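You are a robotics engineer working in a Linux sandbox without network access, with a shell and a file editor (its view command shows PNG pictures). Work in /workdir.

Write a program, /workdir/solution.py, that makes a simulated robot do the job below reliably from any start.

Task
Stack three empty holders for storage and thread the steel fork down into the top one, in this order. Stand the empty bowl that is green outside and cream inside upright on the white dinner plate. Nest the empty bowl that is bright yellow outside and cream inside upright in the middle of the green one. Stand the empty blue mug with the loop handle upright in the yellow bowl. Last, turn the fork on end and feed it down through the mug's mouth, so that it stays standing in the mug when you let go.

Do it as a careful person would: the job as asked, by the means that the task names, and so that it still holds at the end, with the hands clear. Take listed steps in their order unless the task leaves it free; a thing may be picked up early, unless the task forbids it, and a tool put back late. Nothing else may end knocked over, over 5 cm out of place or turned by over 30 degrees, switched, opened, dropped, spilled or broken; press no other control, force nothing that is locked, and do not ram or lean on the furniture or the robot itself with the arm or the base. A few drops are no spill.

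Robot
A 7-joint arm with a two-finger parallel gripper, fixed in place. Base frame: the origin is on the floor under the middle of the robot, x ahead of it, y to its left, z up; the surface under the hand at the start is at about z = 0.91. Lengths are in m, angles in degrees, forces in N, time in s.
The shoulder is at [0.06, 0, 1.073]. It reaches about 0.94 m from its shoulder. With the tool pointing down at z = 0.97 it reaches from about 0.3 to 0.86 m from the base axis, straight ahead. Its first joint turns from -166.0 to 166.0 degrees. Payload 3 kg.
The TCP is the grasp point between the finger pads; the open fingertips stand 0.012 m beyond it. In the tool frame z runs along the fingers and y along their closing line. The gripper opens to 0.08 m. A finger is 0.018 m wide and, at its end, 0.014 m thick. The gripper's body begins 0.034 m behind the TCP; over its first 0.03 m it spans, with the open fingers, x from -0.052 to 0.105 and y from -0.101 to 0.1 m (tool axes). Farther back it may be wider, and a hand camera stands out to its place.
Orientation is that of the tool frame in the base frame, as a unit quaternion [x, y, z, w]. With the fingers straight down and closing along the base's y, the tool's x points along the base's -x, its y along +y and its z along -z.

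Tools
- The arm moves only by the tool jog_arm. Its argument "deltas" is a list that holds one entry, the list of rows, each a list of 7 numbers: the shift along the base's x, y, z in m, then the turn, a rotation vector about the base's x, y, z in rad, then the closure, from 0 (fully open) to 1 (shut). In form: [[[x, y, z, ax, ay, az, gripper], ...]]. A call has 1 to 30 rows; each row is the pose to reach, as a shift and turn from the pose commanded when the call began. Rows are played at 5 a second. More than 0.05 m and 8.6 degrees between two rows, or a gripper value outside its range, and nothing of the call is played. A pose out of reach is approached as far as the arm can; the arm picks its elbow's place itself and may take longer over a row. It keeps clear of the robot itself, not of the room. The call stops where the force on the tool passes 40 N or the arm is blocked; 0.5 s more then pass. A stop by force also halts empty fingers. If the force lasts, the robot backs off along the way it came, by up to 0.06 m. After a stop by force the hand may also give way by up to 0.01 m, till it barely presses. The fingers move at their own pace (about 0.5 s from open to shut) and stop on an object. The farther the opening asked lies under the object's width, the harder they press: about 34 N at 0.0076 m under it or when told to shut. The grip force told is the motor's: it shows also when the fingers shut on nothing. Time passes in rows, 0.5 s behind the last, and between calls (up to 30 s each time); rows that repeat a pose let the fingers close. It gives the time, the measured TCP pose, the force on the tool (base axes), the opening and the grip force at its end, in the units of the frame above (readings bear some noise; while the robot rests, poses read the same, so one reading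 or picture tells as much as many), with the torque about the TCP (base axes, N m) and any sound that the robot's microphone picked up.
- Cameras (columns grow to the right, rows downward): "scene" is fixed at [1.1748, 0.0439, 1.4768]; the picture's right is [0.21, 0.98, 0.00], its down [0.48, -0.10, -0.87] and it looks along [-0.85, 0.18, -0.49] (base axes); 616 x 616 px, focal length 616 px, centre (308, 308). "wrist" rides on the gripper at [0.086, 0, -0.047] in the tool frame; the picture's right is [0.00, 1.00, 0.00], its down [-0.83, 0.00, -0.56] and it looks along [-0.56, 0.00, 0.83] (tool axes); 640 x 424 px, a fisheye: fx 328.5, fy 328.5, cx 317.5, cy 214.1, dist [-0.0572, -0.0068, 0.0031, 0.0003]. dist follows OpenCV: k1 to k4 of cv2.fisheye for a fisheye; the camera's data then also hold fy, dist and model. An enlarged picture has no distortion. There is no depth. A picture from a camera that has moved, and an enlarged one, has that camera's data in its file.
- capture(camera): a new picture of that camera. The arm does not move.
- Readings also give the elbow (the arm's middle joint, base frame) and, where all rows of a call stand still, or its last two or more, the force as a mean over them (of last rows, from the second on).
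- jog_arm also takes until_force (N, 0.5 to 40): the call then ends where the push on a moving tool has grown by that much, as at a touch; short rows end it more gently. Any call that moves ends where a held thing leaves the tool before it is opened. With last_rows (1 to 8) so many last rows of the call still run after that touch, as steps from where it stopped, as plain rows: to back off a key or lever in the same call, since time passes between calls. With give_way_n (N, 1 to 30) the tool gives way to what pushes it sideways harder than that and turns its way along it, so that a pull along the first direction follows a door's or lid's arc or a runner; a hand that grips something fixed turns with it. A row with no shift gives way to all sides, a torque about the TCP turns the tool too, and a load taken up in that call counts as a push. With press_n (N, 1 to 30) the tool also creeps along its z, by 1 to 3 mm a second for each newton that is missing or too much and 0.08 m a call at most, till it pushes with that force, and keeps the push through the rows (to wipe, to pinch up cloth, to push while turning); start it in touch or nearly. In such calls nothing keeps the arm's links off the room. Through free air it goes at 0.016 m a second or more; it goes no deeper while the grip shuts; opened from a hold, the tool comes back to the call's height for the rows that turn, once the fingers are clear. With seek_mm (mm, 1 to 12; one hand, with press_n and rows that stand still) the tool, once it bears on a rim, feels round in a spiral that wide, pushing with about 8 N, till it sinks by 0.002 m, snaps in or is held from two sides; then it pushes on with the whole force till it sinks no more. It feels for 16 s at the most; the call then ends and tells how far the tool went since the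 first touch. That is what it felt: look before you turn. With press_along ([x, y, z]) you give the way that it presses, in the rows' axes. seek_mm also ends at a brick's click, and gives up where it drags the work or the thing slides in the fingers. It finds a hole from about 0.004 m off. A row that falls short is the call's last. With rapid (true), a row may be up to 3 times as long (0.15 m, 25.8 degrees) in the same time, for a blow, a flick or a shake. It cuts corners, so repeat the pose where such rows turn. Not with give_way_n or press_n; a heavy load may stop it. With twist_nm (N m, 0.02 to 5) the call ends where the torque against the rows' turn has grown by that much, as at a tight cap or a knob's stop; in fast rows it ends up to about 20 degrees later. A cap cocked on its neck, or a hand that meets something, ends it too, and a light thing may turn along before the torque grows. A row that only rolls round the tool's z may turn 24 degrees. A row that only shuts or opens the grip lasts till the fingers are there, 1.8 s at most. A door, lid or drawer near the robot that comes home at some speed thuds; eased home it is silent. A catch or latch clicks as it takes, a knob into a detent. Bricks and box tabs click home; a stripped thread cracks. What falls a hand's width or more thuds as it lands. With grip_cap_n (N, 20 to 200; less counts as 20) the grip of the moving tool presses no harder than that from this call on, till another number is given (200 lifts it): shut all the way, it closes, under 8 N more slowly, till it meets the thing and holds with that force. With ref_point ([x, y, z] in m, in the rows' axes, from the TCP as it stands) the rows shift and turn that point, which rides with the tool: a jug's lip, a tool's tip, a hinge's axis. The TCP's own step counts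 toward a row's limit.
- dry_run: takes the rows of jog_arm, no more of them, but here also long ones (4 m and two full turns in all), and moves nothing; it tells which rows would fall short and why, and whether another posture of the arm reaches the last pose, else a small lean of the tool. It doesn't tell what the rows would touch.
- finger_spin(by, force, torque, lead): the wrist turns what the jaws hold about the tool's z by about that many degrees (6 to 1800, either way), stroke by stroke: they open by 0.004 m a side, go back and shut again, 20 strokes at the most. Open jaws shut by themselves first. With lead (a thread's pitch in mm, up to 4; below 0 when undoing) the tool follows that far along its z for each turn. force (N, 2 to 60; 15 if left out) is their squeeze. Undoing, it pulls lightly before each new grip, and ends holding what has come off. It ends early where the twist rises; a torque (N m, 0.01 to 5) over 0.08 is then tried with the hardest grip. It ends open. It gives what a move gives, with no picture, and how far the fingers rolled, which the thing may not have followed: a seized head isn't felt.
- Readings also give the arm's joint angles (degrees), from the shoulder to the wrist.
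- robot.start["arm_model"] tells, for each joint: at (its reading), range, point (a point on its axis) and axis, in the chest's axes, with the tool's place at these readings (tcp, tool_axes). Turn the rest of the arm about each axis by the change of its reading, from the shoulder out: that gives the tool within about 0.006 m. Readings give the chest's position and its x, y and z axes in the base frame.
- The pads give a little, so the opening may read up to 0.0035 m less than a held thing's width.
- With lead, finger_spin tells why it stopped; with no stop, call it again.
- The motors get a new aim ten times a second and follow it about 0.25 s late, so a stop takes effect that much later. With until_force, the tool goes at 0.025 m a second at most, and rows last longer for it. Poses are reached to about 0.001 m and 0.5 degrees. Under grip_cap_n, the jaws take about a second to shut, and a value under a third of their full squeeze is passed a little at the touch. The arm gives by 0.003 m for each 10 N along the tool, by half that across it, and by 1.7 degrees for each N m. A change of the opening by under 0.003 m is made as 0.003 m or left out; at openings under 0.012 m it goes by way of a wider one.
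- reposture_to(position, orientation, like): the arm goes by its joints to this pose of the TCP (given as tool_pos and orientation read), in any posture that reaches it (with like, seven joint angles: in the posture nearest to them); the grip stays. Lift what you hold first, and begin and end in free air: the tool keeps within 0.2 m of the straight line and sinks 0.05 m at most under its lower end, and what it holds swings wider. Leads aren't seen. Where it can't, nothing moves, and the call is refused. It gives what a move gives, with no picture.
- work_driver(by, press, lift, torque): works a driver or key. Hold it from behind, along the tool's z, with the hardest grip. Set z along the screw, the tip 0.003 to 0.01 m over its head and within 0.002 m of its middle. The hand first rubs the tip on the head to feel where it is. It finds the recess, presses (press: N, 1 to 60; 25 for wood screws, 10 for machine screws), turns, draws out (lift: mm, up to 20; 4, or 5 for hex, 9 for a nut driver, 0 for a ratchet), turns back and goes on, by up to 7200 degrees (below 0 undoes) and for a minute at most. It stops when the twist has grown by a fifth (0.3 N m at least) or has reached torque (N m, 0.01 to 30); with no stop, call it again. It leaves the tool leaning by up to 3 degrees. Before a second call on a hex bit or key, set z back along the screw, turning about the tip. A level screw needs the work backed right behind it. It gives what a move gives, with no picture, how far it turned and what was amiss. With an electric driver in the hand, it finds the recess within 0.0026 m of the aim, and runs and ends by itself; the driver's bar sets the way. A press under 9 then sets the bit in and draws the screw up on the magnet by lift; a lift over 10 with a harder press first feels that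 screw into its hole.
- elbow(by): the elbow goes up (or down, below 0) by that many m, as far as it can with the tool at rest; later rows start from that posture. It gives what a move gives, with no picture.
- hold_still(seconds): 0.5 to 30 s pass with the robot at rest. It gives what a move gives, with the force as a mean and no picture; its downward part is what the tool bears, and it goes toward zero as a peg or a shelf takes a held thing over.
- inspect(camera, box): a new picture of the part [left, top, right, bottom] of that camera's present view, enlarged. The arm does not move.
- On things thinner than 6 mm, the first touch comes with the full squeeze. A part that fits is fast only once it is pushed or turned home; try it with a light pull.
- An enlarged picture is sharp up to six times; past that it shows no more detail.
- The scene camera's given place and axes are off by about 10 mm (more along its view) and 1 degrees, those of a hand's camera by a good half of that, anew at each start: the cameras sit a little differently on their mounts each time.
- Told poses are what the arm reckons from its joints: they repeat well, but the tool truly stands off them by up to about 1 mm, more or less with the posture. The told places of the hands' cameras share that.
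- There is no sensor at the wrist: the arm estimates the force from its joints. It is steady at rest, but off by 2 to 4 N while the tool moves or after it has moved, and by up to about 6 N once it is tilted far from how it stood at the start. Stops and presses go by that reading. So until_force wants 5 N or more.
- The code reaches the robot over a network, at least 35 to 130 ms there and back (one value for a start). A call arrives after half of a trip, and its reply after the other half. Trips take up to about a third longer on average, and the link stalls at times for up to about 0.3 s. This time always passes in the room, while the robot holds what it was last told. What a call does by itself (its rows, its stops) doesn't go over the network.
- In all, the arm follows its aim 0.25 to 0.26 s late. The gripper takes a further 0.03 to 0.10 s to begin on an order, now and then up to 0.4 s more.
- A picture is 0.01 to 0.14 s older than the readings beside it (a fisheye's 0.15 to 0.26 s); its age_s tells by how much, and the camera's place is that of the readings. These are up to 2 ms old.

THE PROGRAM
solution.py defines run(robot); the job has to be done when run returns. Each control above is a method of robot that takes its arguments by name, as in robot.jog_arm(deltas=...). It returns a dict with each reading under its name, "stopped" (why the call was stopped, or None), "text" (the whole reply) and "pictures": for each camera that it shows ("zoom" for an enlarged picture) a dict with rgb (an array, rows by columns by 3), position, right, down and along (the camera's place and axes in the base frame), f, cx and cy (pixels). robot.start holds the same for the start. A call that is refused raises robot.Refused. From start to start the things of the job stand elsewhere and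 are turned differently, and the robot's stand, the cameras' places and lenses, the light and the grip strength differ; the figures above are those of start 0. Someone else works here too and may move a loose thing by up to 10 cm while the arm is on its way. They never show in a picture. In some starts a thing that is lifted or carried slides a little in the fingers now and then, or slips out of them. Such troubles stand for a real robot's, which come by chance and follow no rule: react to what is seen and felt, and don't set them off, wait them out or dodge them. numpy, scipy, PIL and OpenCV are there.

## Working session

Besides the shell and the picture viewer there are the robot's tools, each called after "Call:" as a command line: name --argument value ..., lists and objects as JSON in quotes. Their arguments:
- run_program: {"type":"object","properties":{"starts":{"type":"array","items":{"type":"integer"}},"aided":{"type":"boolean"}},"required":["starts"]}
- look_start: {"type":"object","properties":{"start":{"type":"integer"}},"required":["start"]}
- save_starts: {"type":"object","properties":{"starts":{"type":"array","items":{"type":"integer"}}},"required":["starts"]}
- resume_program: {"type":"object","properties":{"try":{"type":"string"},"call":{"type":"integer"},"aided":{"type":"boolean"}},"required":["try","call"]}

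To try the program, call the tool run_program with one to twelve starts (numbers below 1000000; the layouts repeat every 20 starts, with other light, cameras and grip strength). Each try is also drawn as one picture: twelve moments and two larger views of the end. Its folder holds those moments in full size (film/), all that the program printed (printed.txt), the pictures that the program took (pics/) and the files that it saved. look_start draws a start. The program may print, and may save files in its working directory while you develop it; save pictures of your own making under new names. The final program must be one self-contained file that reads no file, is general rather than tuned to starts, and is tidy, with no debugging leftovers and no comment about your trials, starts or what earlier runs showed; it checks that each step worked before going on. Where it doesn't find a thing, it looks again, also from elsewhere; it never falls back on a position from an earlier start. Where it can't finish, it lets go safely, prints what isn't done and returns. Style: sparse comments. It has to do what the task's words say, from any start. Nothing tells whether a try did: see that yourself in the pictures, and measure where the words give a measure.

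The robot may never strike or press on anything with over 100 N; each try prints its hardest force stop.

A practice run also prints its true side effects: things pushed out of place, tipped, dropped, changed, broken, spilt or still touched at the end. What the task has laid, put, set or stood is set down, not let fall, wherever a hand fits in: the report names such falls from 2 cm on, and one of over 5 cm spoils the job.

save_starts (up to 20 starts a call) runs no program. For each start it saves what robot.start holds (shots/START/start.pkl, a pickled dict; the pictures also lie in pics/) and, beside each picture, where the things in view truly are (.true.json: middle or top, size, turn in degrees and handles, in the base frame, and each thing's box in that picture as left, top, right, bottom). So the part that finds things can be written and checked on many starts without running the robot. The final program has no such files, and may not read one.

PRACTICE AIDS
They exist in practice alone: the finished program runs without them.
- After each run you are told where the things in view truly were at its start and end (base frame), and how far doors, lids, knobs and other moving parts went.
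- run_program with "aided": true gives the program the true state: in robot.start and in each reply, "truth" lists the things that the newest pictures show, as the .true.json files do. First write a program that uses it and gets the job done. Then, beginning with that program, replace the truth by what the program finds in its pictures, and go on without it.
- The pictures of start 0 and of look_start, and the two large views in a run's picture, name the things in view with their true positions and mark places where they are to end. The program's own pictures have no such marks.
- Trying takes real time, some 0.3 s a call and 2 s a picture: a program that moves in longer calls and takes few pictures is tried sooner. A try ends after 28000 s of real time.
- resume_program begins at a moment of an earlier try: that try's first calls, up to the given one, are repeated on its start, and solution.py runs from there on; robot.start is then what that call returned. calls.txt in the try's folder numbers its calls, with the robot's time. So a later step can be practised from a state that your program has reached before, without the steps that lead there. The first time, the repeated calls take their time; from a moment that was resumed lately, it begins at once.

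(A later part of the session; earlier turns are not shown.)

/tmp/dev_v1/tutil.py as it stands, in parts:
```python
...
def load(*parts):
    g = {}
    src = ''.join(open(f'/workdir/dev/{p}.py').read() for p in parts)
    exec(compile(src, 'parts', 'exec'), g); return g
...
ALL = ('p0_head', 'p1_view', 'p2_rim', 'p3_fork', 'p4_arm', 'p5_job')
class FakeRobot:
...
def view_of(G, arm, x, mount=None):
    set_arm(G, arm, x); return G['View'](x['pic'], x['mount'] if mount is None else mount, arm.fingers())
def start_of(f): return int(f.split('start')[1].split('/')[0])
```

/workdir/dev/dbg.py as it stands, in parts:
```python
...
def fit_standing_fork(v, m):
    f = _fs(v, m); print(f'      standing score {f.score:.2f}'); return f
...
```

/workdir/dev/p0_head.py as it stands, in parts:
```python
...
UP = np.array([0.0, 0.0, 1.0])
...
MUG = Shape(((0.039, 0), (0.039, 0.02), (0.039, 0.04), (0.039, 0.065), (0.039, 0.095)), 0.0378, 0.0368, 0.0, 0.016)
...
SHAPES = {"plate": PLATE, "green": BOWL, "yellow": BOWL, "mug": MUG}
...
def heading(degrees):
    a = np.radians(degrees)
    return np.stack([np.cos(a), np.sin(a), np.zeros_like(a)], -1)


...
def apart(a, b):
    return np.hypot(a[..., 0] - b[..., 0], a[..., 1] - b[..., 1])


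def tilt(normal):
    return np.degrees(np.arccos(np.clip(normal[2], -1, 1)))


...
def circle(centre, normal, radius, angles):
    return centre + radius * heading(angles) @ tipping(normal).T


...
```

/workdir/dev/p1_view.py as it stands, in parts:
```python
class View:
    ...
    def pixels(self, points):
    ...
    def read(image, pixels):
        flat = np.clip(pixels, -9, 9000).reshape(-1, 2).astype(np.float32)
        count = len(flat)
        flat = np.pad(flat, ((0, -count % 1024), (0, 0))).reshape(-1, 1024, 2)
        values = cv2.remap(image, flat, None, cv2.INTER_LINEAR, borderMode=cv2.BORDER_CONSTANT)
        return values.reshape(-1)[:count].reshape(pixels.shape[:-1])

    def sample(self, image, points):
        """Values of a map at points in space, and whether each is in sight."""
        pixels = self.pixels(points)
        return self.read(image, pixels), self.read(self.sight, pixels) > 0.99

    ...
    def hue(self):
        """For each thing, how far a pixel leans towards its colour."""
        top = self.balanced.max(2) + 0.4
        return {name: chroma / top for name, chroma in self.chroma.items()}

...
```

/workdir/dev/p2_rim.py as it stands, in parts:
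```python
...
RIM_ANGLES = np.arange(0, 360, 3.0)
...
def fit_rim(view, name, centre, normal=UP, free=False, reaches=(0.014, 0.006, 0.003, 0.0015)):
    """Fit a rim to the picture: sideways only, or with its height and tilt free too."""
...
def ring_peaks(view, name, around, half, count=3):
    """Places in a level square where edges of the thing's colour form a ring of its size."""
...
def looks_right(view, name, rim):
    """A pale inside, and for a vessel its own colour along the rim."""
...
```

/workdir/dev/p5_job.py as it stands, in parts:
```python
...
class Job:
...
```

```bash
cd /workdir && sed -n 1,330p dev/p5_job.py
```

```text
CARRY = 1.04  # the foot of a carried thing passes over the dishes at this height
EYE, GAZE = np.array([0.086, 0.0, -0.047]), np.array([-0.44, 0.0, 0.9])
YAWS = np.arange(-105, 196, 15.0)
FORK_LEAN = 20.0

# Grips on the fork: camera towards the tines (1) or the handle (-1), pitch, roll, place along it
STANDING_GRIPS = np.array([(1, 30, 0, -0.058), (1, 25, 0, -0.064)])
FETCHING_GRIPS = np.vstack([combinations([1, -1], [0, 15, 28], [0], [-0.05, -0.025, 0]),
                            combinations([1, -1], [0, 15], [-11, 11], [-0.005])])

# How a vessel was taken: its rim in the tool frame, what fit_slide made of that, and its handle's side
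Taken = namedtuple("Taken", "hold slide handle")


def rim_grasp(name, rim, yaw, side):
    shape, tipped = SHAPES[name], tipping(rim.normal)
    axes = tipped @ axes_of(np.array([0, 0, 0, yaw, 0, side * shape.lean]))
    place = rim.centre + side * shape.wall * tipped @ heading(yaw + 90) + shape.bite * axes[:, 2]
    return np.r_[place, angles_of(axes, yaw)]


def levelled(hold, centre, yaw):
    """The pose that holds a rim level at this centre."""
    x, y, z = hold.normal
    return pose_with(hold.centre, centre, [yaw, *np.degrees([np.arcsin(x), np.arctan2(-y, -z)])])


def fork_grasp(fork, grip):
    """The pose at which the open fingers straddle the fork and touch the counter."""
    side, pitch, roll, along = grip
    place = fork.origin + along * fork.axes[:, 0]
    middle = bearing(place) + 45
    pose = np.r_[place, middle + wrap(bearing(-side * fork.axes[:, 0]) - middle), pitch, roll]
    tips = combinations([-0.009, 0.009], [-0.027, 0.027], [0.012]) @ axes_of(pose).T
    return at_height(pose, COUNTER - tips[:, 2].min())


class Job:
    def __init__(self, robot):
        self.robot, self.arm = robot, Arm(robot)
        self.mount, self.views = np.zeros(6), []
        self.rims, self.handle, self.fork, self.mug_spot = {}, heading(0), None, None
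        self.held = self.hold = self.taken = self.taken_at = self.chosen = None
        self.done, self.vacated, self.shunned, self.fetches = [], [], [], 0

    # Looking

    def look(self):
        picture = self.robot.capture(camera="wrist")["pictures"]["wrist"]
        return View(picture, self.mount, self.arm.fingers())

    def glance(self):
        """Where the fixed camera sees the stacked mug, if it does."""
        return spot(View(self.robot.capture(camera="scene")["pictures"]["scene"]), "mug", stacked("mug"))

    def peer(self, aim, distance, yaw, pitch=0.0):
        """Look at a place from the nearest convenient stand to the given one."""
        arm, options = self.arm, combinations(bearing(aim) + YAWS, [pitch, 0, -15])
        wanted = np.array([pose_with(EYE + distance * GAZE, aim, [*option, 0]) for option in options])
        poses = raised(wanted)
        cost = 3 * arm.strain(poses) + np.abs(options - [yaw, pitch]).sum(1) / 120 + 4 * apart(poses, wanted)
        arm.move(raised(arm.pose), poses[(cost + self.crowding(carried(poses))).argmin()])
        return self.look()

    def sweep(self, low=-60, high=100):
        """Views of the counter between two bearings, out from the near side and back from the far one."""
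        bearings = np.linspace(high, low, int((high - low) / 40) + 2)
        stands = [(b, 35 * (-1) ** (k + 1), 0) for k, b in enumerate(bearings)] + [(b, 165, 15) for b in bearings[::-1]]
        for b, turn, pitch in stands:
            yield self.peer(0.62 * heading(b) + COUNTER * UP, 0.45, b + turn, pitch)

    def survey(self):
        scene = View(self.robot.start["pictures"]["scene"])
        self.rims = {name: Rim(place, UP, 0, None) for name in STEPS if (place := spot(scene, name)) is not None}
        spread = [bearing(rim.centre) for rim in self.rims.values()] + [-40, 70] * (len(self.rims) < len(STEPS))
        self.take_stock(list(self.sweep(min(spread) - 5, max(spread) + 15)))
        if "plate" not in self.rims:
            self.seek("plate")

    def take_stock(self, views):
        for _ in range(2):
            sightings = [(view, name, rim) for view in views for name in SHAPES if (rim := search(view, name))]
            if sightings:
                self.mount = calibrate(sightings)
        for name in SHAPES:
            rims = [rim for _, seen, rim in sightings if seen == name]
            if rims:
                self.rims[name] = max(rims, key=lambda rim: sum(
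                    other.support * (apart(other.centre, rim.centre) < 0.02) for other in rims) + rim.support)
        if "mug" in self.rims:
            self.handle = handle_side(views, self.rims["mug"])
        self.views = [view.without(*(self.body(name) for name in self.rims)) for view in views]
        self.fork = likeliest_fork(self.views)

    def body(self, name):
        rim = self.rims[name]
        points = solid(name, rim)
        if name == "mug":
            loop = combinations([0.04, 0.08], [-0.01, 0.01], [-0.075, -0.012])
            points = np.vstack([points, rim.centre + loop @ [self.handle, np.cross(UP, self.handle), rim.normal]])
        return points

    def notice(self, view, name, half):
        """Find a thing on the stack or near where it last was, and remember it."""
        layers = list(SHAPES)
        clear = view.without(*(self.body(other) for other in layers[layers.index(name) + 1:] if other in self.rims))
        rim = None
        if name in STEPS and STEPS[name].onto in self.rims:
            rim = find_rim(clear, name, np.r_[self.rims[STEPS[name].onto].centre[:2], stacked(name)], 0.04)
        if not rim and name in self.rims:
            last = self.rims[name].centre
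            rim = find_rim(clear, name, np.r_[last[:2], COUNTER + height(name)], half) or find_rim(clear, name, last, half)
        if rim:
            self.rims[name] = rim
            if name == "mug":
                self.handle = handle_side([view], rim)
        return bool(rim)

    def seek(self, name):
        """Look for a vessel or the plate where it last was, then from other sides, then everywhere."""
        if name in self.rims:
            aim = self.rims[name].centre
            for distance, turn, pitch in ((0.26, 0, 10), (0.34, 80, -15), (0.34, -160, -15)):
                view = self.peer(aim, distance, self.arm.pose[3] + turn, pitch)
                if self.notice(view, name, 0.6 * distance):
                    return view
        for view in self.sweep():
            if rim := search(view, name):
                self.rims[name] = rim
                view = self.peer(rim.centre, 0.26, self.arm.pose[3], 10)
                if self.notice(view, name, 0.05):
                    return view
        raise Lost(f"the {TITLES[name]} can't be found standing upright")

    def seek_fork(self):
        for attempt in range(6):
            if self.fork is None or attempt == 3:
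                self.fork = likeliest_fork(list(self.sweep())) or self.fork
            if self.fork is not None:
                turn = (0, 80, -160)[attempt % 3]
                view = self.peer(self.fork.origin, 0.3 + 0.03 * (attempt % 3), self.arm.pose[3] + turn, 20)
                if fork := find_fork(view, self.fork.origin, 0.2):
                    self.fork = fork
                    return
        raise Lost("the fork can't be found on the counter")

    # Checking

    def stands(self, name):
        rim, step = self.rims[name], STEPS[name]
        return (apart(rim.centre, self.rims[step.within].centre) < step.slack
                and abs(rim.centre[2] - stacked(name)) < 0.01 and tilt(rim.normal) < 8.5)

    def check(self, name):
        """Look at a vessel and its neighbours, and tell whether it is in its place in the stack."""
        view = self.seek(name)
        for other in reversed(SHAPES):
            if other != name and other in self.rims and apart(self.rims[other].centre, self.rims[name].centre) < 0.3:
                if other != "green" or not self.stands_near("yellow"):
                    self.notice(view, other, 0.12)
        if name == "mug" and self.stands(name):
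            self.mug_spot = self.glance()
        return self.stands(name)

    def stands_near(self, name):
        return name in self.rims and self.stands(name)

    def fork_stands(self):
        for turn in (0, 100, -200):
            view = self.peer(self.rims["mug"].centre + 0.03 * UP, 0.28, self.arm.pose[3] + turn, 20)
            if self.notice(view, "mug", 0.05) and fit_standing_fork(view, self.rims["mug"]).score > 0.52:
                self.notice(view, "yellow", 0.05)
                return self.stands("mug")
        return False

    def review(self):
        """After a mishap, take back the steps that no longer hold."""
        while self.done and not self.check(self.done[-1]):
            self.done.pop()
        if len(self.done) == len(STEPS) and self.fork_stands():
            self.done.append("fork")

    # Moving

    def crowding(self, points, *ignored):
        """For clouds of points, a cost for coming near the things of the job or any other clutter."""
        posts = [(rim.centre, SHAPES[name].profile[0][0]) for name, rim in self.rims.items() if name not in ignored]
        if "mug" in self.rims and "mug" not in ignored:
            posts.append((self.rims["mug"].centre + 0.055 * self.handle - 0.012 * UP, 0.023))
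        risk = np.zeros(points.shape[:-1])
        for top, radius in posts:
            gap = np.maximum(apart(points, top) - radius, points[..., 2] - top[2])
            risk = np.maximum(risk, 2 * ramp(gap, 0.025, -0.005) ** 2)
        marks, looks = 0, 0.4
        for view in self.views:
            clutter, seen = view.sample(view.clutter, points - 0.01 * UP)
            marks, looks = marks + clutter * seen, looks + seen
        risk += ramp(marks / looks, 0.45, 0.8) * ramp(points[..., 2], SAFE, SAFE - 0.04)
        return risk.max(-1) + 0.1 * risk.sum(-1)

    def easiest(self, poses, hovers, extra):
        """The index of the pose that is best reached by way of its hover, and that pose's cost."""
        cost = self.arm.strain(raised(hovers), hovers, poses) + np.abs(poses[:, 3] - self.arm.pose[3]) / 900 + extra
        for pose in self.shunned:
            cost += (apart(poses, pose) < 0.04) & (np.abs(poses[:, 3] - pose[3]) < 25)
        self.chosen = poses[cost.argmin()]
        return cost.argmin(), cost.min()

    def travel(self, pose, step=0.03):
        arm, high = self.arm, raised(pose)
        arm.go(raised(arm.pose), high, step=step)
        if np.linalg.norm(high - pose) > 0.002:
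            arm.go(pose, touch=10)

    def clear_height(self):
        """The height of the hand at which its load passes over everything."""
        arm = self.arm
        points = self.hold.origin + OUTLINE @ self.hold.axes.T if self.held == "fork" else solid(self.held, self.hold)
        top = max([CARRY] + [stacked(name) + 0.025 for name in self.done])
        return max(SAFE, arm.pose[2] + top - arm.to_base(points)[:, 2].min())

    def close_on(self, name):
        arm = self.arm
        arm.grip(SHUT)
        if not arm.loaded or arm.width > 0.015:
            raise Blocked(f"the fingers missed the {TITLES[name]}")
        self.held, self.taken_at = name, arm.pose

    def let_go(self, back=0.04):
        arm, self.held = self.arm, None
        if arm.closure > EASED:
            arm.grip(EASED)
        arm.move(drawn_back(arm.pose, back), step=0.015)
        arm.move(raised(arm.pose, arm.pose[2] + back))

    def put_back(self):
        """Set down whatever is still held where it came from, and clear the hand."""
        arm = self.arm
        if self.held and arm.loaded:
            high = self.clear_height()
            arm.move(raised(arm.pose, high), raised(self.taken_at, high), step=0.02)
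            if arm.loaded and arm.move(shifted(self.taken_at, 0.035 * UP), touch=7):
                arm.move(shifted(self.taken_at, -0.01 * UP), step=0.003, touch=6)
        if self.held in STEPS:
            self.follow()
        self.let_go(0.04 if arm.pose[2] < SAFE + 0.05 else 0.01)

    # Bowls and mug

    def pick(self, name):
        arm, rim = self.arm, self.rims[name]
        options = combinations(bearing(rim.centre) + YAWS, [-1, 1])
        poses = np.array([rim_grasp(name, rim, *option) for option in options])
        hovers = at_height(poses, max(SAFE, rim.centre[2] + 0.1))
        extra = self.crowding(carried(poses), name)
        if name == "mug":
            extra += 3 * ramp(unit(poses[:, :3] - rim.centre) @ self.handle, 0.2, 0.7)
        k, _ = self.easiest(poses, hovers, extra)
        arm.closure = 0.55
        self.travel(hovers[k])
        for gaps in ([0.045], [0.035, 0]):
            rim = find_rim(self.look(), name, rim.centre, 0.02)
            if not rim:
                raise Trouble(f"the {TITLES[name]} is no longer where it was")
            self.rims[name], grasp = rim, rim_grasp(name, rim, *options[k])
            arm.go(*(drawn_back(grasp, gap) for gap in gaps), touch=9)
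        self.close_on(name)
        axes = axes_of(grasp)
        self.hold = rim._replace(centre=(rim.centre - grasp[:3]) @ axes, normal=rim.normal @ axes)
        slide, _ = fit_slide(self.look(), name, self.hold, arm.position, arm.axes)
        self.taken = Taken(self.hold, slide, bearing(self.handle) - arm.pose[3])
        self.vacated.append(np.r_[rim.centre[:2], COUNTER])

    def follow(self):
        """Move what is known of the held vessel along with the hand."""
        arm = self.arm
        self.rims[self.held] = self.hold._replace(centre=arm.to_base(self.hold.centre), normal=arm.axes @ self.hold.normal)
        if self.held == "mug":
            self.handle = heading(arm.pose[3] + self.taken.handle)

    def check_hold(self):
        """See how the vessel sits in the fingers now, and give the view past it."""
        arm, view = self.arm, self.look()
        if not arm.loaded:
            raise Trouble(f"the {TITLES[self.held]} slipped out of the fingers")
        slide, score = fit_slide(view, self.held, self.taken.hold, arm.position, arm.axes)
        if score > 0.4:
            self.hold = slid(self.taken.hold, *(slide - self.taken.slide))
        self.follow()
        return view.without(self.body(self.held))

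    def seat(self, yaw):
        """The pose that has the held vessel in its place in the stack."""
        centre = np.r_[self.rims[STEPS[self.held].onto].centre[:2], stacked(self.held)]
        if self.held == "mug":
            centre -= 0.005 * heading(yaw + self.taken.handle)  # leaves room for the handle
        return levelled(self.hold, centre, yaw)

    def place(self, name):
        arm, onto = self.arm, STEPS[name].onto
        for _ in range(5):
            high = self.clear_height()
            arm.go(raised(arm.pose, high), step=0.015)
            yaws = bearing(self.rims[onto].centre) + YAWS
            poses = np.array([self.seat(yaw) for yaw in yaws])
            yaw = yaws[self.easiest(poses, at_height(poses, high), self.crowding(carried(poses), name, onto))[0]]
            arm.go(at_height(self.seat(yaw), high), step=0.02)
            if self.aim(onto, yaw) and self.lower(onto, yaw):
                self.follow()
                return self.let_go()
        raise Blocked(f"the {TITLES[name]} would not seat")

    def aim(self, onto, yaw):
        """Find what the vessel goes onto; tell whether the hand is over it."""
        before = self.rims[onto].centre
        view = self.check_hold()
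        rim = find_rim(view, onto, before, 0.03) or find_rim(view, onto, before, 0.14)
        if not rim:
            self.arm.go(shifted(self.arm.pose, 0.06 * UP), step=0.02)
            rim = find_rim(self.check_hold(), onto, before, 0.14)
        if not rim:
            raise Trouble(f"the {TITLES[onto]} is no longer where it was")
        self.rims[onto] = rim
        if onto in STEPS and apart(rim.centre, before) > 0.015:
            self.notice(view, "plate", 0.14)
            if not self.stands(onto):
                raise Trouble(f"the {TITLES[onto]} has left its place")
        return apart(self.seat(yaw), self.arm.pose) < 0.025

    def lower(self, onto, yaw):
```

```bash
cd /workdir && sed -n 331,700p dev/p5_job.py; cat dev/dbg.py dev/tutil.py
```

```text
        """Bring the vessel down till it touches; tell whether that was at its seat."""
        arm, target = self.arm, self.rims[onto]
        arm.go(at_height(self.seat(yaw), max(self.seat(yaw)[2] + 0.045, CARRY)), step=0.015)
        rim = fit_rim(self.check_hold(), onto, target.centre, target.normal, reaches=(0.008, 0.003))
        if not rim or rim.support < 0.3 or apart(rim.centre, target.centre) > 0.012:
            return False
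        seat = self.seat(yaw)
        if arm.move(shifted(seat, 0.03 * UP), touch=7):
            arm.move(shifted(seat, -0.015 * UP), step=0.003, touch=6)
        if not arm.loaded:
            raise Trouble(f"the {TITLES[self.held]} slipped out of the fingers")
        self.check_hold()
        return bool(arm.stopped) and abs(self.rims[self.held].centre[2] - stacked(self.held)) < 0.013

    def stack(self, name):
        if not self.check(name):
            self.pick(name)
            self.place(name)
            if not self.check(name):
                raise Trouble(f"the {TITLES[name]} does not stand as it should")
        self.done.append(name)

    # Fork

    def plan_fork(self, grips, extra=0):
        poses = np.array([fork_grasp(self.fork, grip) for grip in grips])
        k, cost = self.easiest(poses, shifted(poses, 0.07 * UP), self.crowding(carried(poses)) + extra)
        return grips[k], cost

    def pick_fork(self, grip):
        arm = self.arm
        arm.closure = 0.6
        self.travel(shifted(fork_grasp(self.fork, grip), 0.07 * UP))
        fork = fit_lying_fork(self.look(), self.fork)
        if fork.score < 0.55 or fork.axes[:, 0] @ self.fork.axes[:, 0] < 0.9:
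            raise Trouble("the fork is no longer where it was")
        self.fork, grasp = fork, fork_grasp(fork, grip)
        arm.go(shifted(grasp, 0.03 * UP), shifted(grasp, 0.008 * UP), touch=9)
        arm.move(shifted(grasp, -0.008 * UP), step=0.002, touch=6)
        arm.go(shifted(arm.pose, 0.001 * UP))
        self.close_on("fork")
        self.hold = Placing(arm.to_tool(fork.origin) * [1, 0, 1], arm.axes.T @ fork.axes, fork.score)

    def fetch_fork(self):
        """Lay the fork where the hand can take it the right way round."""
        arm, self.fetches = self.arm, self.fetches + 1
        grip, _ = self.plan_fork(FETCHING_GRIPS, np.abs(FETCHING_GRIPS) @ [0, 0, 0.025, 8])
        self.pick_fork(grip)
        arm.go(shifted(arm.pose, 0.04 * UP), step=0.015)
        ends = self.vacated + [self.fork.origin]
        places = [(a + b) / 2 for i, a in enumerate(ends) for b in ends[i:]]
        turns = Rotation.from_rotvec(np.arange(0, 360, 20)[:, None] * UP, degrees=True).as_matrix()
        forks = [Placing(place, turn, 0) for place in places for turn in turns]
        poses, later = (np.array([fork_grasp(fork, g) for fork in forks]) for g in (grip, STANDING_GRIPS[0]))
        lying = np.array([fork.origin + OUTLINE[::6] @ fork.axes.T + 0.02 * UP for fork in forks])
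        extra = (self.crowding(lying) + self.crowding(carried(poses)) + self.crowding(carried(later))
                 + arm.strain(raised(later), later) + apart(poses, arm.pose))
        k, _ = self.easiest(poses, shifted(poses, 0.07 * UP), extra)
        self.travel(shifted(poses[k], 0.012 * UP), step=0.02)
        self.fork = forks[k]
        arm.move(shifted(poses[k], -0.008 * UP), step=0.002, touch=5)
        self.let_go()

    def check_fork(self, *stages):
        """See how the fork sits in the fingers now."""
        arm, view = self.arm, self.look()
        if not arm.loaded:
            raise Trouble("the fork slipped out of the fingers")
        fork = Placing(arm.to_base(self.hold.origin), arm.axes @ self.hold.axes, 0)
        pivot = (arm.position - fork.origin) @ fork.axes * [1, 0, 0] + 0.005 * UP
        fork = fit_fork(view, fork, stages, pivot, stiffness=0.003)
        if fork.score > 0.5:
            self.hold = Placing(arm.to_tool(fork.origin), arm.axes.T @ fork.axes, fork.score)

    def fork_pose(self, yaw, depth):
        """The pose that has the fork on end, leaning away from the hand, with its tip this deep in the mug."""
        mug, along = self.rims["mug"], self.hold.axes[:, 0]
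        tip = mug.centre - depth * mug.normal - np.interp(depth, [0, MUG_DEPTH], [0.003, 0.016]) * heading(yaw)
        pitch = np.degrees(np.arctan2(along[2], along[0])) - 90 + FORK_LEAN
        return pose_with(self.hold.origin + self.hold.axes @ TIP, tip, [yaw, pitch, 0])

    def stand_fork(self):
        arm, mug = self.arm, self.rims["mug"]
        slipping = dict(x=(24, 2), y=(1, 1), pitch=(44, 2)), dict(x=(2, 0.5), y=(1, 0.5), pitch=(2, 0.5), yaw=(1, 0.5))
        self.check_fork(dict(x=(8, 0.5), y=(2, 0.5), z=(2, 1), yaw=(2, 0.5)))
        arm.go(shifted(arm.pose, 0.04 * UP), raised(arm.pose, SAFE + 0.05), step=0.02)
        self.check_fork(*slipping)
        yaws = bearing(mug.centre) + YAWS
        poses, hovers = (np.array([self.fork_pose(yaw, depth) for yaw in yaws]) for depth in (MUG_DEPTH, -0.035))
        extra = self.crowding(carried(poses)) + 0.15 * (1 - heading(yaws) @ self.handle)
        yaw = yaws[self.easiest(poses, hovers, extra)[0]]
        arm.go(self.fork_pose(yaw, -0.035), step=0.02)
        self.check_fork(*slipping)
        seen = self.glance()
        if seen is not None and self.mug_spot is not None and apart(seen, self.mug_spot) > 0.025:
            raise Trouble("the mug is no longer where it was")
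        arm.go(self.fork_pose(yaw, -0.02))
        if arm.move(self.fork_pose(yaw, 0), self.fork_pose(yaw, MUG_DEPTH - 0.015), touch=6):
            arm.move(self.fork_pose(yaw, MUG_DEPTH + 0.003), step=0.002, touch=5)
        if arm.loaded and arm.pose[2] > self.fork_pose(yaw, MUG_DEPTH - 0.03)[2]:
            raise Blocked("the fork would not go in")
        self.let_go(0.07)

    def thread(self):
        self.seek_fork()
        grip, cost = self.plan_fork(STANDING_GRIPS)
        if cost > 0.9 + 0.5 * self.fetches:
            return self.fetch_fork()
        self.pick_fork(grip)
        self.stand_fork()
        if not self.fork_stands():
            raise Trouble("the fork does not stand in the mug")
        self.done.append("fork")

    def work(self):
        self.survey()
        tries = dict.fromkeys(ORDER, 0)
        while len(self.done) < len(ORDER):
            name = ORDER[len(self.done)]
            tries[name] += 1
            if tries[name] > 8:
                raise Lost(f"the {TITLES[name]} could not be set in place")
            try:
                if name == "fork":
                    self.thread()
                else:
                    self.stack(name)
            except Trouble as trouble:
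                print(f"Trying again: {trouble}")
                if isinstance(trouble, Blocked):
                    self.shunned.append(self.chosen)
                self.put_back()
                self.review()


def run(robot):
    job = Job(robot)
    try:
        job.work()
    except (Lost, robot.Refused) as reason:
        job.put_back()
        print(f"Not done: {', '.join(TITLES[name] for name in ORDER[len(job.done):])} ({reason})")


# ---------------------------------------------------------------- development only
import pickle as _pk, time as _tm, traceback as _tb
_LOG = []; _T = {}; _J = []
def _truth(reply):
    T = reply.get('truth')
    if not T: return
    for t in T:
        if 'centre' not in t: continue
        n = {'dinner plate': 'plate'}.get(t['name'], t['name'])
        if n == 'cereal bowl':
            if 'green' not in _T: n = 'green'
            elif 'yellow' not in _T: n = 'yellow'
            else:
                both = [u for u in T if u['name'] == 'cereal bowl']
                if len(both) == 2: n = 'green' if t is both[0] else 'yellow'
                else: n = min(('green', 'yellow'), key=lambda k: np.linalg.norm(np.array(_T[k]['centre']) - t['centre']))
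        _T[n] = t
def _rim(n):
    t = _T[n]; c = np.array(t['centre'], float)
    if n == 'mug': c -= 0.0187 * heading(t['yaw'])
    if n != 'fork': c[2] += height(n) / 2
    return c
class _Robot:
    def __init__(s, r):
        s.r = r; s.start = r.start; s.Refused = r.Refused; s.t = 0; s.n = 0; _truth(r.start)
    def __getattr__(s, name):
        def call(**kw):
            o = getattr(s.r, name)(**kw); s.t = o.get('t', s.t); s.n += 1; s.why = o.get('out of reach, approached as far as the arm can')
            if name == 'capture' and kw['camera'] == 'wrist':
                old = {k: np.array(v['centre']) for k, v in _T.items()}; _truth(o); j = _J[0]
                for k in old:
                    d = np.array(_T[k]['centre']) - old[k]
                    if np.linalg.norm(d) > 0.004 and k != j.held: print(f'      ~ {k} moved {np.round(d, 3)} tilt {_T[k]["tilt"]}')
                pic = dict(list(o['pictures'].values())[0])
                _LOG.append(dict(n=s.n, pic=pic, truth=dict(_T), pose=j.arm.pose, w=j.arm.width, held=j.held, hold=None if j.hold is None else tuple(j.hold[:2]), taken=j.taken and (j.taken.hold[:2], j.taken.slide), mount=j.mount,
                                 rims={k: (v.centre, v.normal) for k, v in j.rims.items()}, handle=j.handle, by=[f.name for f in _tb.extract_stack()[-6:-1]]))
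            if o.get('stopped') and not ('as much as was asked' in o['stopped'] and kw['deltas'][0][0][2] > -0.0031 and kw['deltas'][0][-1][2] < -0.009): print(f'      ! call {s.n} stop {o["stopped"][:90]} at {o["tool_pos"]} F {o["contact_force"]} w {o["gripper_width"]}')
            return o
        return call
def _state(j, names):
    out = ''
    for n in names:
        if n == 'fork':
            f = j.fork
            if j.held == 'fork': f = Placing(j.arm.to_base(j.hold.origin), j.arm.axes @ j.hold.axes, j.hold.score)
            if f is None: out += ' fork None'; continue
            out += f' fork sc {f.score:.2f}'
            if j.held == 'fork': out += f' hold {np.round(j.hold.origin * 1000)} ang {np.degrees(np.arctan2(j.hold.axes[2, 0], j.hold.axes[0, 0])):.1f}'
            if n in _T:
                p = f.origin + OUTLINE @ f.axes.T
                out += f' e {np.round(((p.min(0) + p.max(0)) / 2 - _T[n]["centre"]) * 1000)} yaw {wrap(bearing(f.axes[:, 0]) - _T[n]["yaw"]):.0f} tilt {tilt(f.axes[:, 2]):.0f}/{_T[n]["tilt"]}'
        elif n in j.rims:
            r = j.rims[n]; out += f' {n} sup {r.support:.2f} tilt {tilt(r.normal):.0f}'
            if n in _T:
                out += f'/{_T[n]["tilt"]} e {np.round((r.centre - _rim(n)) * 1000)}'
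                if n == 'mug': out += f' h {wrap(bearing(j.handle) - _T[n]["yaw"]):.0f}'
        else: out += f' {n} None'
        out += ' |'
    return out
def _trace(name, names):
    f = getattr(Job, name)
    def g(j, *a, **k):
        try: o = f(j, *a, **k)
        except Exception as e:
            print(f'{j.robot.n:3d} {j.robot.t:6.1f} {name} raised {e!r}'); raise
        shown = (o[0].tolist(), round(float(o[1]), 2)) if isinstance(o, tuple) else '' if o is None else np.round(o, 3) if isinstance(o, np.ndarray) else o
        print(f'{j.robot.n:3d} {j.robot.t:6.1f} {name} {shown} w {j.arm.width} yaw {j.arm.pose[3] - bearing(j.arm.pose):.0f}', _state(j, names(j, *a))); return o
    setattr(Job, name, g)
_trace('survey', lambda j: ['plate', 'green', 'yellow', 'mug', 'fork'])
for _n in ('check', 'pick'): _trace(_n, lambda j, n, *a: [n])
for _n in ('aim', 'lower'): _trace(_n, lambda j, o, *a: [j.held, o])
for _n in ('seek_fork', 'pick_fork', 'check_fork'): _trace(_n, lambda j, *a: ['fork'])
for _n in ('plan_fork', 'put_back', 'fetch_fork', 'stand_fork', 'glance'): _trace(_n, lambda j, *a: [])
_trace('fork_stands', lambda j, *a: ['mug', 'yellow'])
_mv = Arm.move
def _move(a, *g, **k):
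    ok = _mv(a, *g, **k)
    if not ok and not a.stopped: print(f'      ? call {a.robot.n} short at {np.round(a.pose, 3)} goal {np.round(g[-1], 3)} joints {np.degrees(a.joints).round()} {a.robot.why}')
    return ok
Arm.move = _move
_ez = Job.easiest
def _easiest(j, p, h, x):
    k, c = _ez(j, p, h, x)
    if c > 0.6: print(f'      cost {c:.2f} extra {(x + 0 * p[:, 0])[k]:.2f}')
    return k, c
Job.easiest = _easiest
_fs = fit_standing_fork
def fit_standing_fork(v, m):
    f = _fs(v, m); print(f'      standing score {f.score:.2f}'); return f
_init = Job.__init__
def _i(j, r): _J.append(j); _init(j, r)
Job.__init__ = _i
_run = run
def run(robot):
    import io, contextlib
    buf = io.StringIO()
    try:
        with contextlib.redirect_stdout(buf): _run(_Robot(robot))
    finally:
        open('trace.txt', 'w').write(buf.getvalue())
        print('; '.join(l[:60] for l in buf.getvalue().splitlines() if l[:1].isalpha()))
        _pk.dump(_LOG, open('log.pkl', 'wb')); print('cpu', round(_tm.process_time()))
import json, pickle, numpy as np
def load(*parts):
    g = {}
    src = ''.join(open(f'/workdir/dev/{p}.py').read() for p in parts)
    exec(compile(src, 'parts', 'exec'), g); return g
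def truth0(s):
    T = json.load(open(f'/workdir/shots/{s % 20}/pics/000_scene.true.json'))['things']
    o = {}
    for n, t in zip(['green', 'plate', 'yellow', 'mug', 'fork'], T):
        c = np.array(t['centre']); c[2] = t['foot_top_z'][1]
        if n == 'mug':
            a = np.radians(t['yaw']); c[:2] -= 0.0187 * np.array([np.cos(a), np.sin(a)])
        o[n] = c; o[n + '_yaw'] = t['yaw']
    return o
ALL = ('p0_head', 'p1_view', 'p2_rim', 'p3_fork', 'p4_arm', 'p5_job')
class FakeRobot:
    def __init__(s, k): s.start = pickle.load(open(f'/workdir/shots/{k % 20}/start.pkl', 'rb'))
def set_arm(G, arm, x):
    arm.pose = x['pose']; arm.position = x['pose'][:3]; arm.axes = G['axes_of'](x['pose']); arm.width = x['w']
def view_of(G, arm, x, mount=None):
    set_arm(G, arm, x); return G['View'](x['pic'], x['mount'] if mount is None else mount, arm.fingers())
def start_of(f): return int(f.split('start')[1].split('/')[0])
```

```bash
cd /workdir && cat dev/t17.py; ls runs | tail -30; cat runs/021_start10/trace.txt | tail -30
```

```text
import sys, glob, time, os; sys.path.insert(0, 'dev')
from tutil import *
G = load(*ALL); globals().update(G)
ims = []
for f in sys.argv[1:]:
    L = pickle.load(open(f + '/log.pkl', 'rb')); j = Job(FakeRobot(start_of(f + '/')))
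    S = [x for x in L if 'survey' in x['by']]; y = L[len(S)]
    j.rims = {k: Rim(*v, 0, 0) for k, v in y['rims'].items()}; j.handle = y['handle']
    V = [view_of(G, j.arm, x, y['mount']) for x in S]
    j.views = [v.without(*(j.body(n) for n in j.rims)) for v in V]
    P = grid([0.45, 0.3], 0.65, 0.0035, COUNTER + 0.02)[::-1, ::-1]
    acc = 0; w = 1e-9
    for v in V:
        k = v.sample(v.light, P)[1] / ((P - v.position) ** 2).sum(-1) ** 6
        acc = acc + np.stack([v.sample(v.rgb[..., c].astype(np.float32), P)[0] for c in range(3)], -1) * k[..., None]; w = w + k
    top = (acc / w[..., None]).astype(np.uint8)
    R = [j.crowding((P + (z - P[0, 0, 2]) * UP)[..., None, :], *SHAPES) / 1.1 for z in (0.96, 0.99, 1.02)]
    ims.append(np.vstack([top, (np.stack(R, -1) * 255).clip(0, 255).astype(np.uint8)]))
cv2.imwrite('/tmp/a.png', np.hstack(ims)[..., ::-1])
013_start2
013_start3
013_start4
013_start5
013_start6
013_start7
013_start8
013_start9
014_start0
015_start1
015_start2
015_start3
015_start4
015_start5
015_start6
015_start7
015_start8
016_start4
017_start7
018_start2
019_start0
020_start0
021_start10
021_start11
021_start12
021_start2
021_start3
021_start4
021_start7
021_start9
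122  249.7 seek_fork  w 0.0201 yaw -57  fork sc 0.62 e [ 4. -1. -0.] yaw 0 tilt 0/0 |
      cost 0.81 extra 0.68
122  249.7 plan_fork ([1.0, 30.0, 0.0, -0.058], 0.81) w 0.0201 yaw -57 
129  269.0 pick_fork  w 0.0096 yaw 51  fork sc 0.63 hold [42. -0. 43.] ang 30.0 e [ 2. -1. -0.] yaw -0 tilt 0/0 |
130  269.0 check_fork  w 0.0096 yaw 51  fork sc 0.63 hold [41.  0. 44.] ang 30.0 e [ 2. -1. -1.] yaw 0 tilt 0/0 |
132  272.6 check_fork  w 0.0096 yaw 51  fork sc 0.75 hold [40.  1. 43.] ang 30.0 e [ 2. -0. -1.] yaw 0 tilt 0/0 |
135  280.1 check_fork  w 0.0096 yaw 180  fork sc 0.67 hold [40.  2. 43.] ang 30.0 e [ 2. -1.  2.] yaw 2 tilt 70/70 |
136  280.1 glance [0.57  0.27  1.048] w 0.0096 yaw 180 
142  292.8 stand_fork  w 0.0205 yaw 180 
      ~ fork moved [ 0.01   0.004 -0.127] tilt 60
      standing score 0.30
149  307.6 fork_stands False w 0.0205 yaw -16  mug sup 0.97 tilt 0/1 e [ 1. -2. -2.] h -1 | yellow sup 0.70 tilt 0/0 e [0. 0. 0.] |
Trying again: the fork does not stand in the mug
151  309.9 put_back  w 0.0205 yaw -16 
154  311.4 glance [0.57  0.27  1.048] w 0.0205 yaw -15 
154  311.4 check True w 0.0205 yaw -15  mug sup 0.97 tilt 0/1 e [ 1. -2. -2.] h -1 |
      standing score 0.30
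161  329.2 fork_stands False w 0.0205 yaw -102  mug sup 0.98 tilt 0/1 e [ 0. -2. -2.] h -1 | yellow sup 0.73 tilt 0/0 e [ 1. -0.  0.] |
199  420.2 seek_fork  w 0.0205 yaw 17  fork sc 0.64 e [-659.  472. -121.] yaw -79 tilt 0/60 |
      cost 104.41 extra 0.46
199  420.2 plan_fork ([1.0, 25.0, 0.0, -0.064], 104.41) w 0.0205 yaw 17 
199  420.2 plan_fork ([1.0, 0.0, 0.0, 0.0], 0.05) w 0.0205 yaw 17 
202  428.9 pick_fork raised Trouble('the fork is no longer where it was')
202  428.9 fetch_fork raised Trouble('the fork is no longer where it was')
Trying again: the fork is no longer where it was
204  431.6 put_back  w 0.0323 yaw 31 
208  439.7 glance [0.57  0.27  1.048] w 0.0323 yaw 105 
208  439.7 check True w 0.0323 yaw 105  mug sup 0.99 tilt 0/1 e [-1. -2. -2.] h -101 |
      standing score 0.64
215  455.9 fork_stands True w 0.0323 yaw 0  mug sup 0.97 tilt 0/1 e [ 1. -2. -2.] h -1 | yellow sup 0.85 tilt 0/0 e [0. 0. 0.] |
```

View /tmp/a.png

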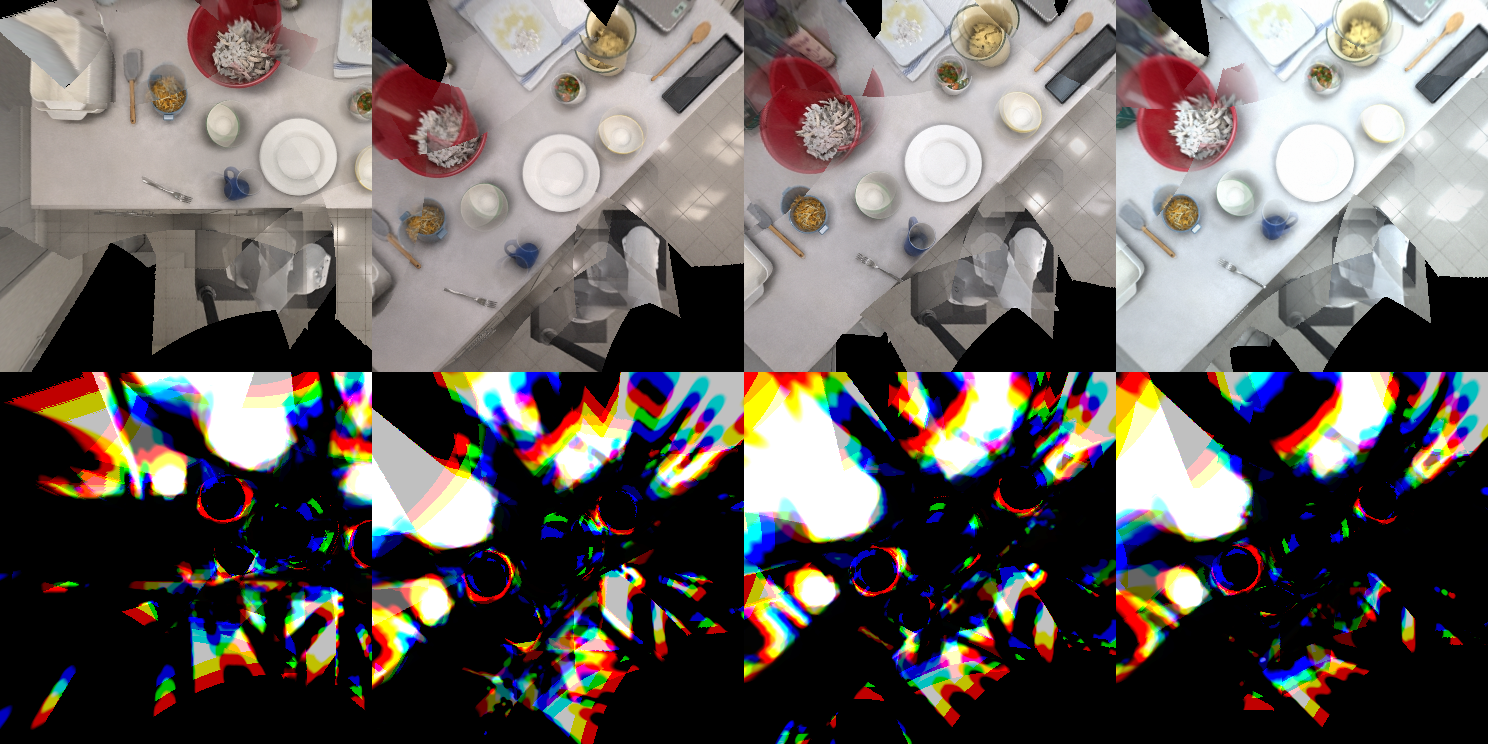

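```bash
cd /workdir && for d in runs/*; do [ -f $d/log.pkl ] && echo -n "$(basename $d) "; done; echo; cat dev/t7.py | head -30; cat dev/t16.py; nproc; df -h /workdir | tail -1
```

```text
012_start0 013_start1 013_start10 013_start11 013_start12 013_start2 013_start3 013_start4 013_start5 013_start6 013_start7 013_start8 013_start9 014_start0 015_start1 015_start2 015_start3 015_start4 015_start5 015_start6 015_start7 015_start8 019_start0 020_start0 021_start10 021_start11 021_start12 021_start2 021_start3 021_start4 021_start7 021_start9 
import sys, glob, time; sys.path.insert(0, 'dev')
from tutil import *
G = load(*ALL); globals().update(G)
for f in sorted(sum((glob.glob(f'runs/{p}/log.pkl') for p in sys.argv[1:]), []), key=start_of):
    s = start_of(f); T = truth0(s); L = [x for x in pickle.load(open(f, 'rb')) if 'sweep' in x['by'] and 'seek' not in x['by'] and 'seek_fork' not in x['by']]
    j = Job(FakeRobot(s)); V = [view_of(G, j.arm, x, np.zeros(6)) for x in L]
    t0 = time.time(); j.take_stock(V)
    out = f'{s:3d} {len(V)} m {np.round(j.mount[:3] * 1000)} {np.round(np.degrees(j.mount[3:]), 1)}'
    for n in SHAPES:
        r = j.rims.get(n); out += f' | {n[0]} ' + ('none' if r is None else f'{r.support:.2f} {apart(r.centre, T[n]) * 1000:.1f} {(r.centre - T[n])[2] * 1000:.0f}')
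    out += f' h {wrap(bearing(j.handle) - T["mug_yaw"]):.0f}'
    k = j.fork; out += ' fork ' + ('none' if k is None else f'{k.score:.2f} {apart(k.origin, T["fork"]) * 1000:.0f} {wrap(bearing(k.axes[:, 0]) - T["fork_yaw"]):.0f}')
    print(out, f'{time.time() - t0:.0f}s', flush=True)
import sys, glob, time, os; sys.path.insert(0, 'dev')
from tutil import *
G = load(*ALL); globals().update(G)
ims = []
for f in sys.argv[1:]:
  L = pickle.load(open(f + '/log.pkl', 'rb')); j = Job(FakeRobot(start_of(f + '/')))
  for x in L:
    t = x['truth']
    if x['held'] or 'mug' not in x['rims'] or x['rims']['mug'][0][2] < 1.03 or apart(x['pose'], x['rims']['mug'][0]) > 0.15 or x['pose'][2] < 1.15: continue
    v = view_of(G, j.arm, x); t0 = time.time()
    mug = find_rim(v, 'mug', x['rims']['mug'][0], 0.03)
    k = fit_standing_fork(v, mug or Rim(*x['rims']['mug'], 0, 0))
    print(f[5:], x['n'], 'fork z', t['fork']['centre'][2], 'mug', mug and round(mug.support, 2), f'score {k.score:.2f} e', np.round((k.origin - t['fork']['centre']) * 1000), f'{time.time() - t0:.1f}s')
    if t['fork']['centre'][2] > 1:
        im = v.rgb.copy()
        for p in v.pixels(k.origin + OUTLINE[::2] @ k.axes.T): cv2.circle(im, tuple(p.round().clip(-999,999).astype(int).tolist()), 1, (255, 0, 0), -1)
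        ims.append(im[:400, 130:510])
ims = (ims + [ims[0] * 0] * 8)[:8 if len(ims) > 4 else 4]
cv2.imwrite('/tmp/a.png', np.vstack([np.hstack(ims[k:k + 4]) for k in range(0, len(ims), 4)])[..., ::-1])
2
/dev/vda        252G  3.0G   79G   4% /
```

```bash
cd /workdir && cat > dev/t18.py <<'EOF'
import sys; sys.path.insert(0, 'dev')
from tutil import *
G = load(*ALL); globals().update(G)
for f in sys.argv[1:]:
    L = pickle.load(open(f + '/log.pkl', 'rb')); j = Job(FakeRobot(start_of(f + '/')))
    for x in L:
        if 'fork_stands' not in x['by']: continue
        v = view_of(G, j.arm, x); c = x['rims']['mug'][0]
        for peak in ring_peaks(v, 'mug', c, 0.04):
            rim = fit_rim(v, 'mug', peak, free=True, reaches=(0.008, 0.004, 0.002, 0.0015))
            if not rim: continue
            inside = np.vstack([circle(rim.centre, rim.normal, k * MUG.seam, RIM_ANGLES) for k in (0.85, 0.6, 0.3)])
            vivid, seen = v.sample(v.vivid, inside)
            print(f, x['n'], np.round(rim.centre - c, 3), 'sup %.2f' % rim.support, 'viv', np.percentile(vivid[seen], [30, 50, 70]).round(2), looks_right(v, 'mug', rim), '%.2f' % fit_standing_fork(v, rim).score, x['pose'][3:].round())
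            break
EOF
python dev/t18.py runs/021_start{7,10,11,12}
```

```text
runs/021_start7 120 [-0.001  0.001 -0.001] sup 0.97 viv [0.02 0.03 0.03] True 0.64 [101.  20.  -0.]
runs/021_start10 115 [-0.    -0.001  0.007] sup 1.00 viv [0.05 0.06 0.07] False 0.32 [116.  20.   0.]
runs/021_start10 117 [ 0.001 -0.002  0.006] sup 1.00 viv [0.03 0.04 0.05] False 0.25 [206.  20.  -0.]
runs/021_start10 120 [ 0.    -0.001  0.005] sup 1.00 viv [0.06 0.07 0.09] False 0.29 [11. 20.  0.]
runs/021_start10 144 [ 0.001 -0.002  0.006] sup 1.00 viv [0.03 0.04 0.05] False 0.62 [206.  20.  -0.]
runs/021_start10 146 [ 0.    -0.002  0.006] sup 0.99 viv [0.03 0.04 0.05] False 0.59 [206.  20.   0.]
runs/021_start10 149 [-0.    -0.     0.003] sup 0.97 viv [0.07 0.09 0.11] True 0.28 [11.  0. -0.]
runs/021_start10 156 [-0.002 -0.     0.004] sup 0.98 viv [0.07 0.08 0.11] True 0.28 [11. -0. -0.]
runs/021_start10 158 [-0.001  0.     0.006] sup 0.97 viv [0.05 0.06 0.09] False 0.62 [116.  20.   0.]
runs/021_start10 161 [-0.    -0.001  0.006] sup 0.98 viv [0.04 0.06 0.08] False 0.56 [-79.  20.  -0.]
runs/021_start10 210 [-0.    -0.     0.005] sup 1.00 viv [0.04 0.06 0.08] False 0.60 [131.  20.   0.]
runs/021_start10 212 [ 0.001 -0.001  0.007] sup 0.98 viv [0.03 0.04 0.04] False 0.57 [221.  20.  -0.]
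runs/021_start10 215 [ 0.001 -0.001  0.003] sup 0.97 viv [0.06 0.08 0.1 ] True 0.64 [27. 20.  0.]
runs/021_start11 123 [-0.001  0.     0.004] sup 0.98 viv [0.02 0.03 0.04] True 0.62 [50. 20. -0.]
runs/021_start11 130 [-0.001 -0.001  0.001] sup 0.99 viv [0.02 0.03 0.04] True 0.63 [51. 20. -0.]
runs/021_start12 99 [-0.     0.     0.001] sup 1.00 viv [0.03 0.04 0.05] True 0.39 [206.  20.   0.]
runs/021_start12 101 [-0.  0.  0.] sup 1.00 viv [0.03 0.04 0.04] True 0.36 [206.  20.   0.]
runs/021_start12 104 [-0.     0.001 -0.001] sup 1.00 viv [0.05 0.05 0.06] True 0.28 [11. 20. -0.]
runs/021_start12 146 [-0.  0.  0.] sup 0.99 viv [0.04 0.05 0.07] True 0.76 [26. 20. -0.]
```

```bash
cd /workdir && cat > dev/t19.py <<'EOF'
import sys, glob; sys.path.insert(0, 'dev')
from tutil import *
G = load(*ALL); globals().update(G)
def feats(view, name, rim):
    inside = np.vstack([circle(rim.centre, rim.normal, k * SHAPES[name].seam, RIM_ANGLES) for k in (0.85, 0.6, 0.3)])
    vivid, seen = view.sample(view.vivid, inside)
    lines = rim.edges.pixels[:, None] + np.array([-4.0, 0, 1, 2, 3])[:, None] * rim.edges.normals[:, None]
    hues = {other: view.read(hue, lines) for other, hue in view.hue.items()}
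    gains = {other: np.percentile(h[:, 1:].max(1) - np.maximum(h[:, 0], 0), 75) for other, h in hues.items()}
    glare = view.read(view.rgb[..., 0], lines[:, 0]) > 245
    own = gains.pop(name)
    return own, max(0, *gains.values()), glare.mean(), np.percentile(vivid[seen], 70) if seen.any() else 1
name = 'mug'; R = []
for f in sys.argv[1:]:
    L = pickle.load(open(f + '/log.pkl', 'rb')); j = Job(FakeRobot(start_of(f + '/')))
    for x in L:
        if x['held'] or name not in x['truth']: continue
        t = x['truth'][name]; c = np.array(t['centre']) - 0.0187 * heading(t['yaw']) + 0.0475 * UP
        v = view_of(G, j.arm, x, L[-1]['mount'])
        mid = np.r_[(v.position + 0.3 * v.axes[:, 2])[:2], c[2]]
        for peak in ring_peaks(v, name, mid, 0.3, count=4):
            rim = fit_rim(v, name, peak, free=True, reaches=(0.008, 0.004, 0.002, 0.0015))
            if not (rim and rim.support > 0.5 and len(rim.edges.angles) >= 30 and abs(rim.centre[2] - c[2]) < 0.025 and tilt(rim.normal) < 25): continue
            R.append((apart(rim.centre, c) < 0.015, rim.support, *feats(v, name, rim), start_of(f + '/'), x['n'], c[2]))
R = np.array(R); np.set_printoptions(suppress=True, precision=3, linewidth=150)
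R = R[R[:, 5] < 0.18]
m = (R[:, 2] - R[:, 3]) / (1 - 0.6 * R[:, 4])
for flag, sign in ((1, 1), (0, -1)):
    k = np.where(R[:, 0] == flag)[0]; k = k[np.argsort(sign * m[k])]
    print(flag, len(k)); print(np.c_[m[k], R[k, 1:]][:12])
EOF
time python dev/t19.py runs/021_start{2,3,4,7,9,10,11,12} runs/015_start{1,5,6,8}
```

```text
1 172
[[  0.053   0.624   0.056   0.003   0.      0.075   4.     77.      1.004]
 [  0.112   0.983   0.112   0.      0.      0.082  10.    161.      1.05 ]
 [  0.117   1.      0.117   0.      0.      0.051  10.    117.      1.05 ]
 [  0.119   0.975   0.119   0.      0.      0.091  10.    158.      1.05 ]
 [  0.122   1.      0.122   0.      0.      0.052  10.    144.      1.05 ]
 [  0.123   0.983   0.123   0.      0.      0.044  10.    212.      1.05 ]
 [  0.124   1.      0.124   0.      0.      0.073  10.    115.      1.05 ]
 [  0.125   1.      0.125   0.      0.      0.083  10.    210.      1.05 ]
 [  0.125   0.992   0.125   0.      0.      0.048  10.    146.      1.05 ]
 [  0.13    1.      0.13    0.      0.      0.09   10.    120.      1.05 ]
 [  0.141   0.975   0.141   0.      0.      0.098  10.    215.      1.05 ]
 [  0.144   0.992   0.144   0.      0.      0.065  12.    146.      1.048]]
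0 132
[[ 0.305  0.986  0.305  0.     0.     0.026  3.    65.     1.004]
 [ 0.305  0.972  0.305  0.     0.     0.026  3.    65.     1.004]
 [ 0.18   0.625  0.18   0.     0.     0.063 10.    57.     1.004]
 [ 0.118  0.533  0.047  0.     1.     0.03   7.    58.     1.004]
 [ 0.098  0.635  0.098  0.     0.     0.047  2.    20.     1.004]
 [ 0.078  0.708  0.085  0.007  0.     0.162  5.    19.     1.004]
 [ 0.078  0.717  0.078  0.     0.     0.157  4.    32.     1.004]
 [ 0.076  0.554  0.076  0.     0.     0.158  9.    19.     1.004]
 [ 0.071  0.67   0.077  0.006  0.     0.047  4.    19.     1.004]
 [ 0.065  0.61   0.072  0.007  0.     0.046  2.    22.     1.004]
 [ 0.064  0.598  0.072  0.008  0.     0.053  9.    19.     1.004]
 [ 0.061  0.563  0.032  0.006  0.966  0.056  9.    41.     1.004]]
real	2m7.926s
user	2m6.646s
sys	0m2.140s
```

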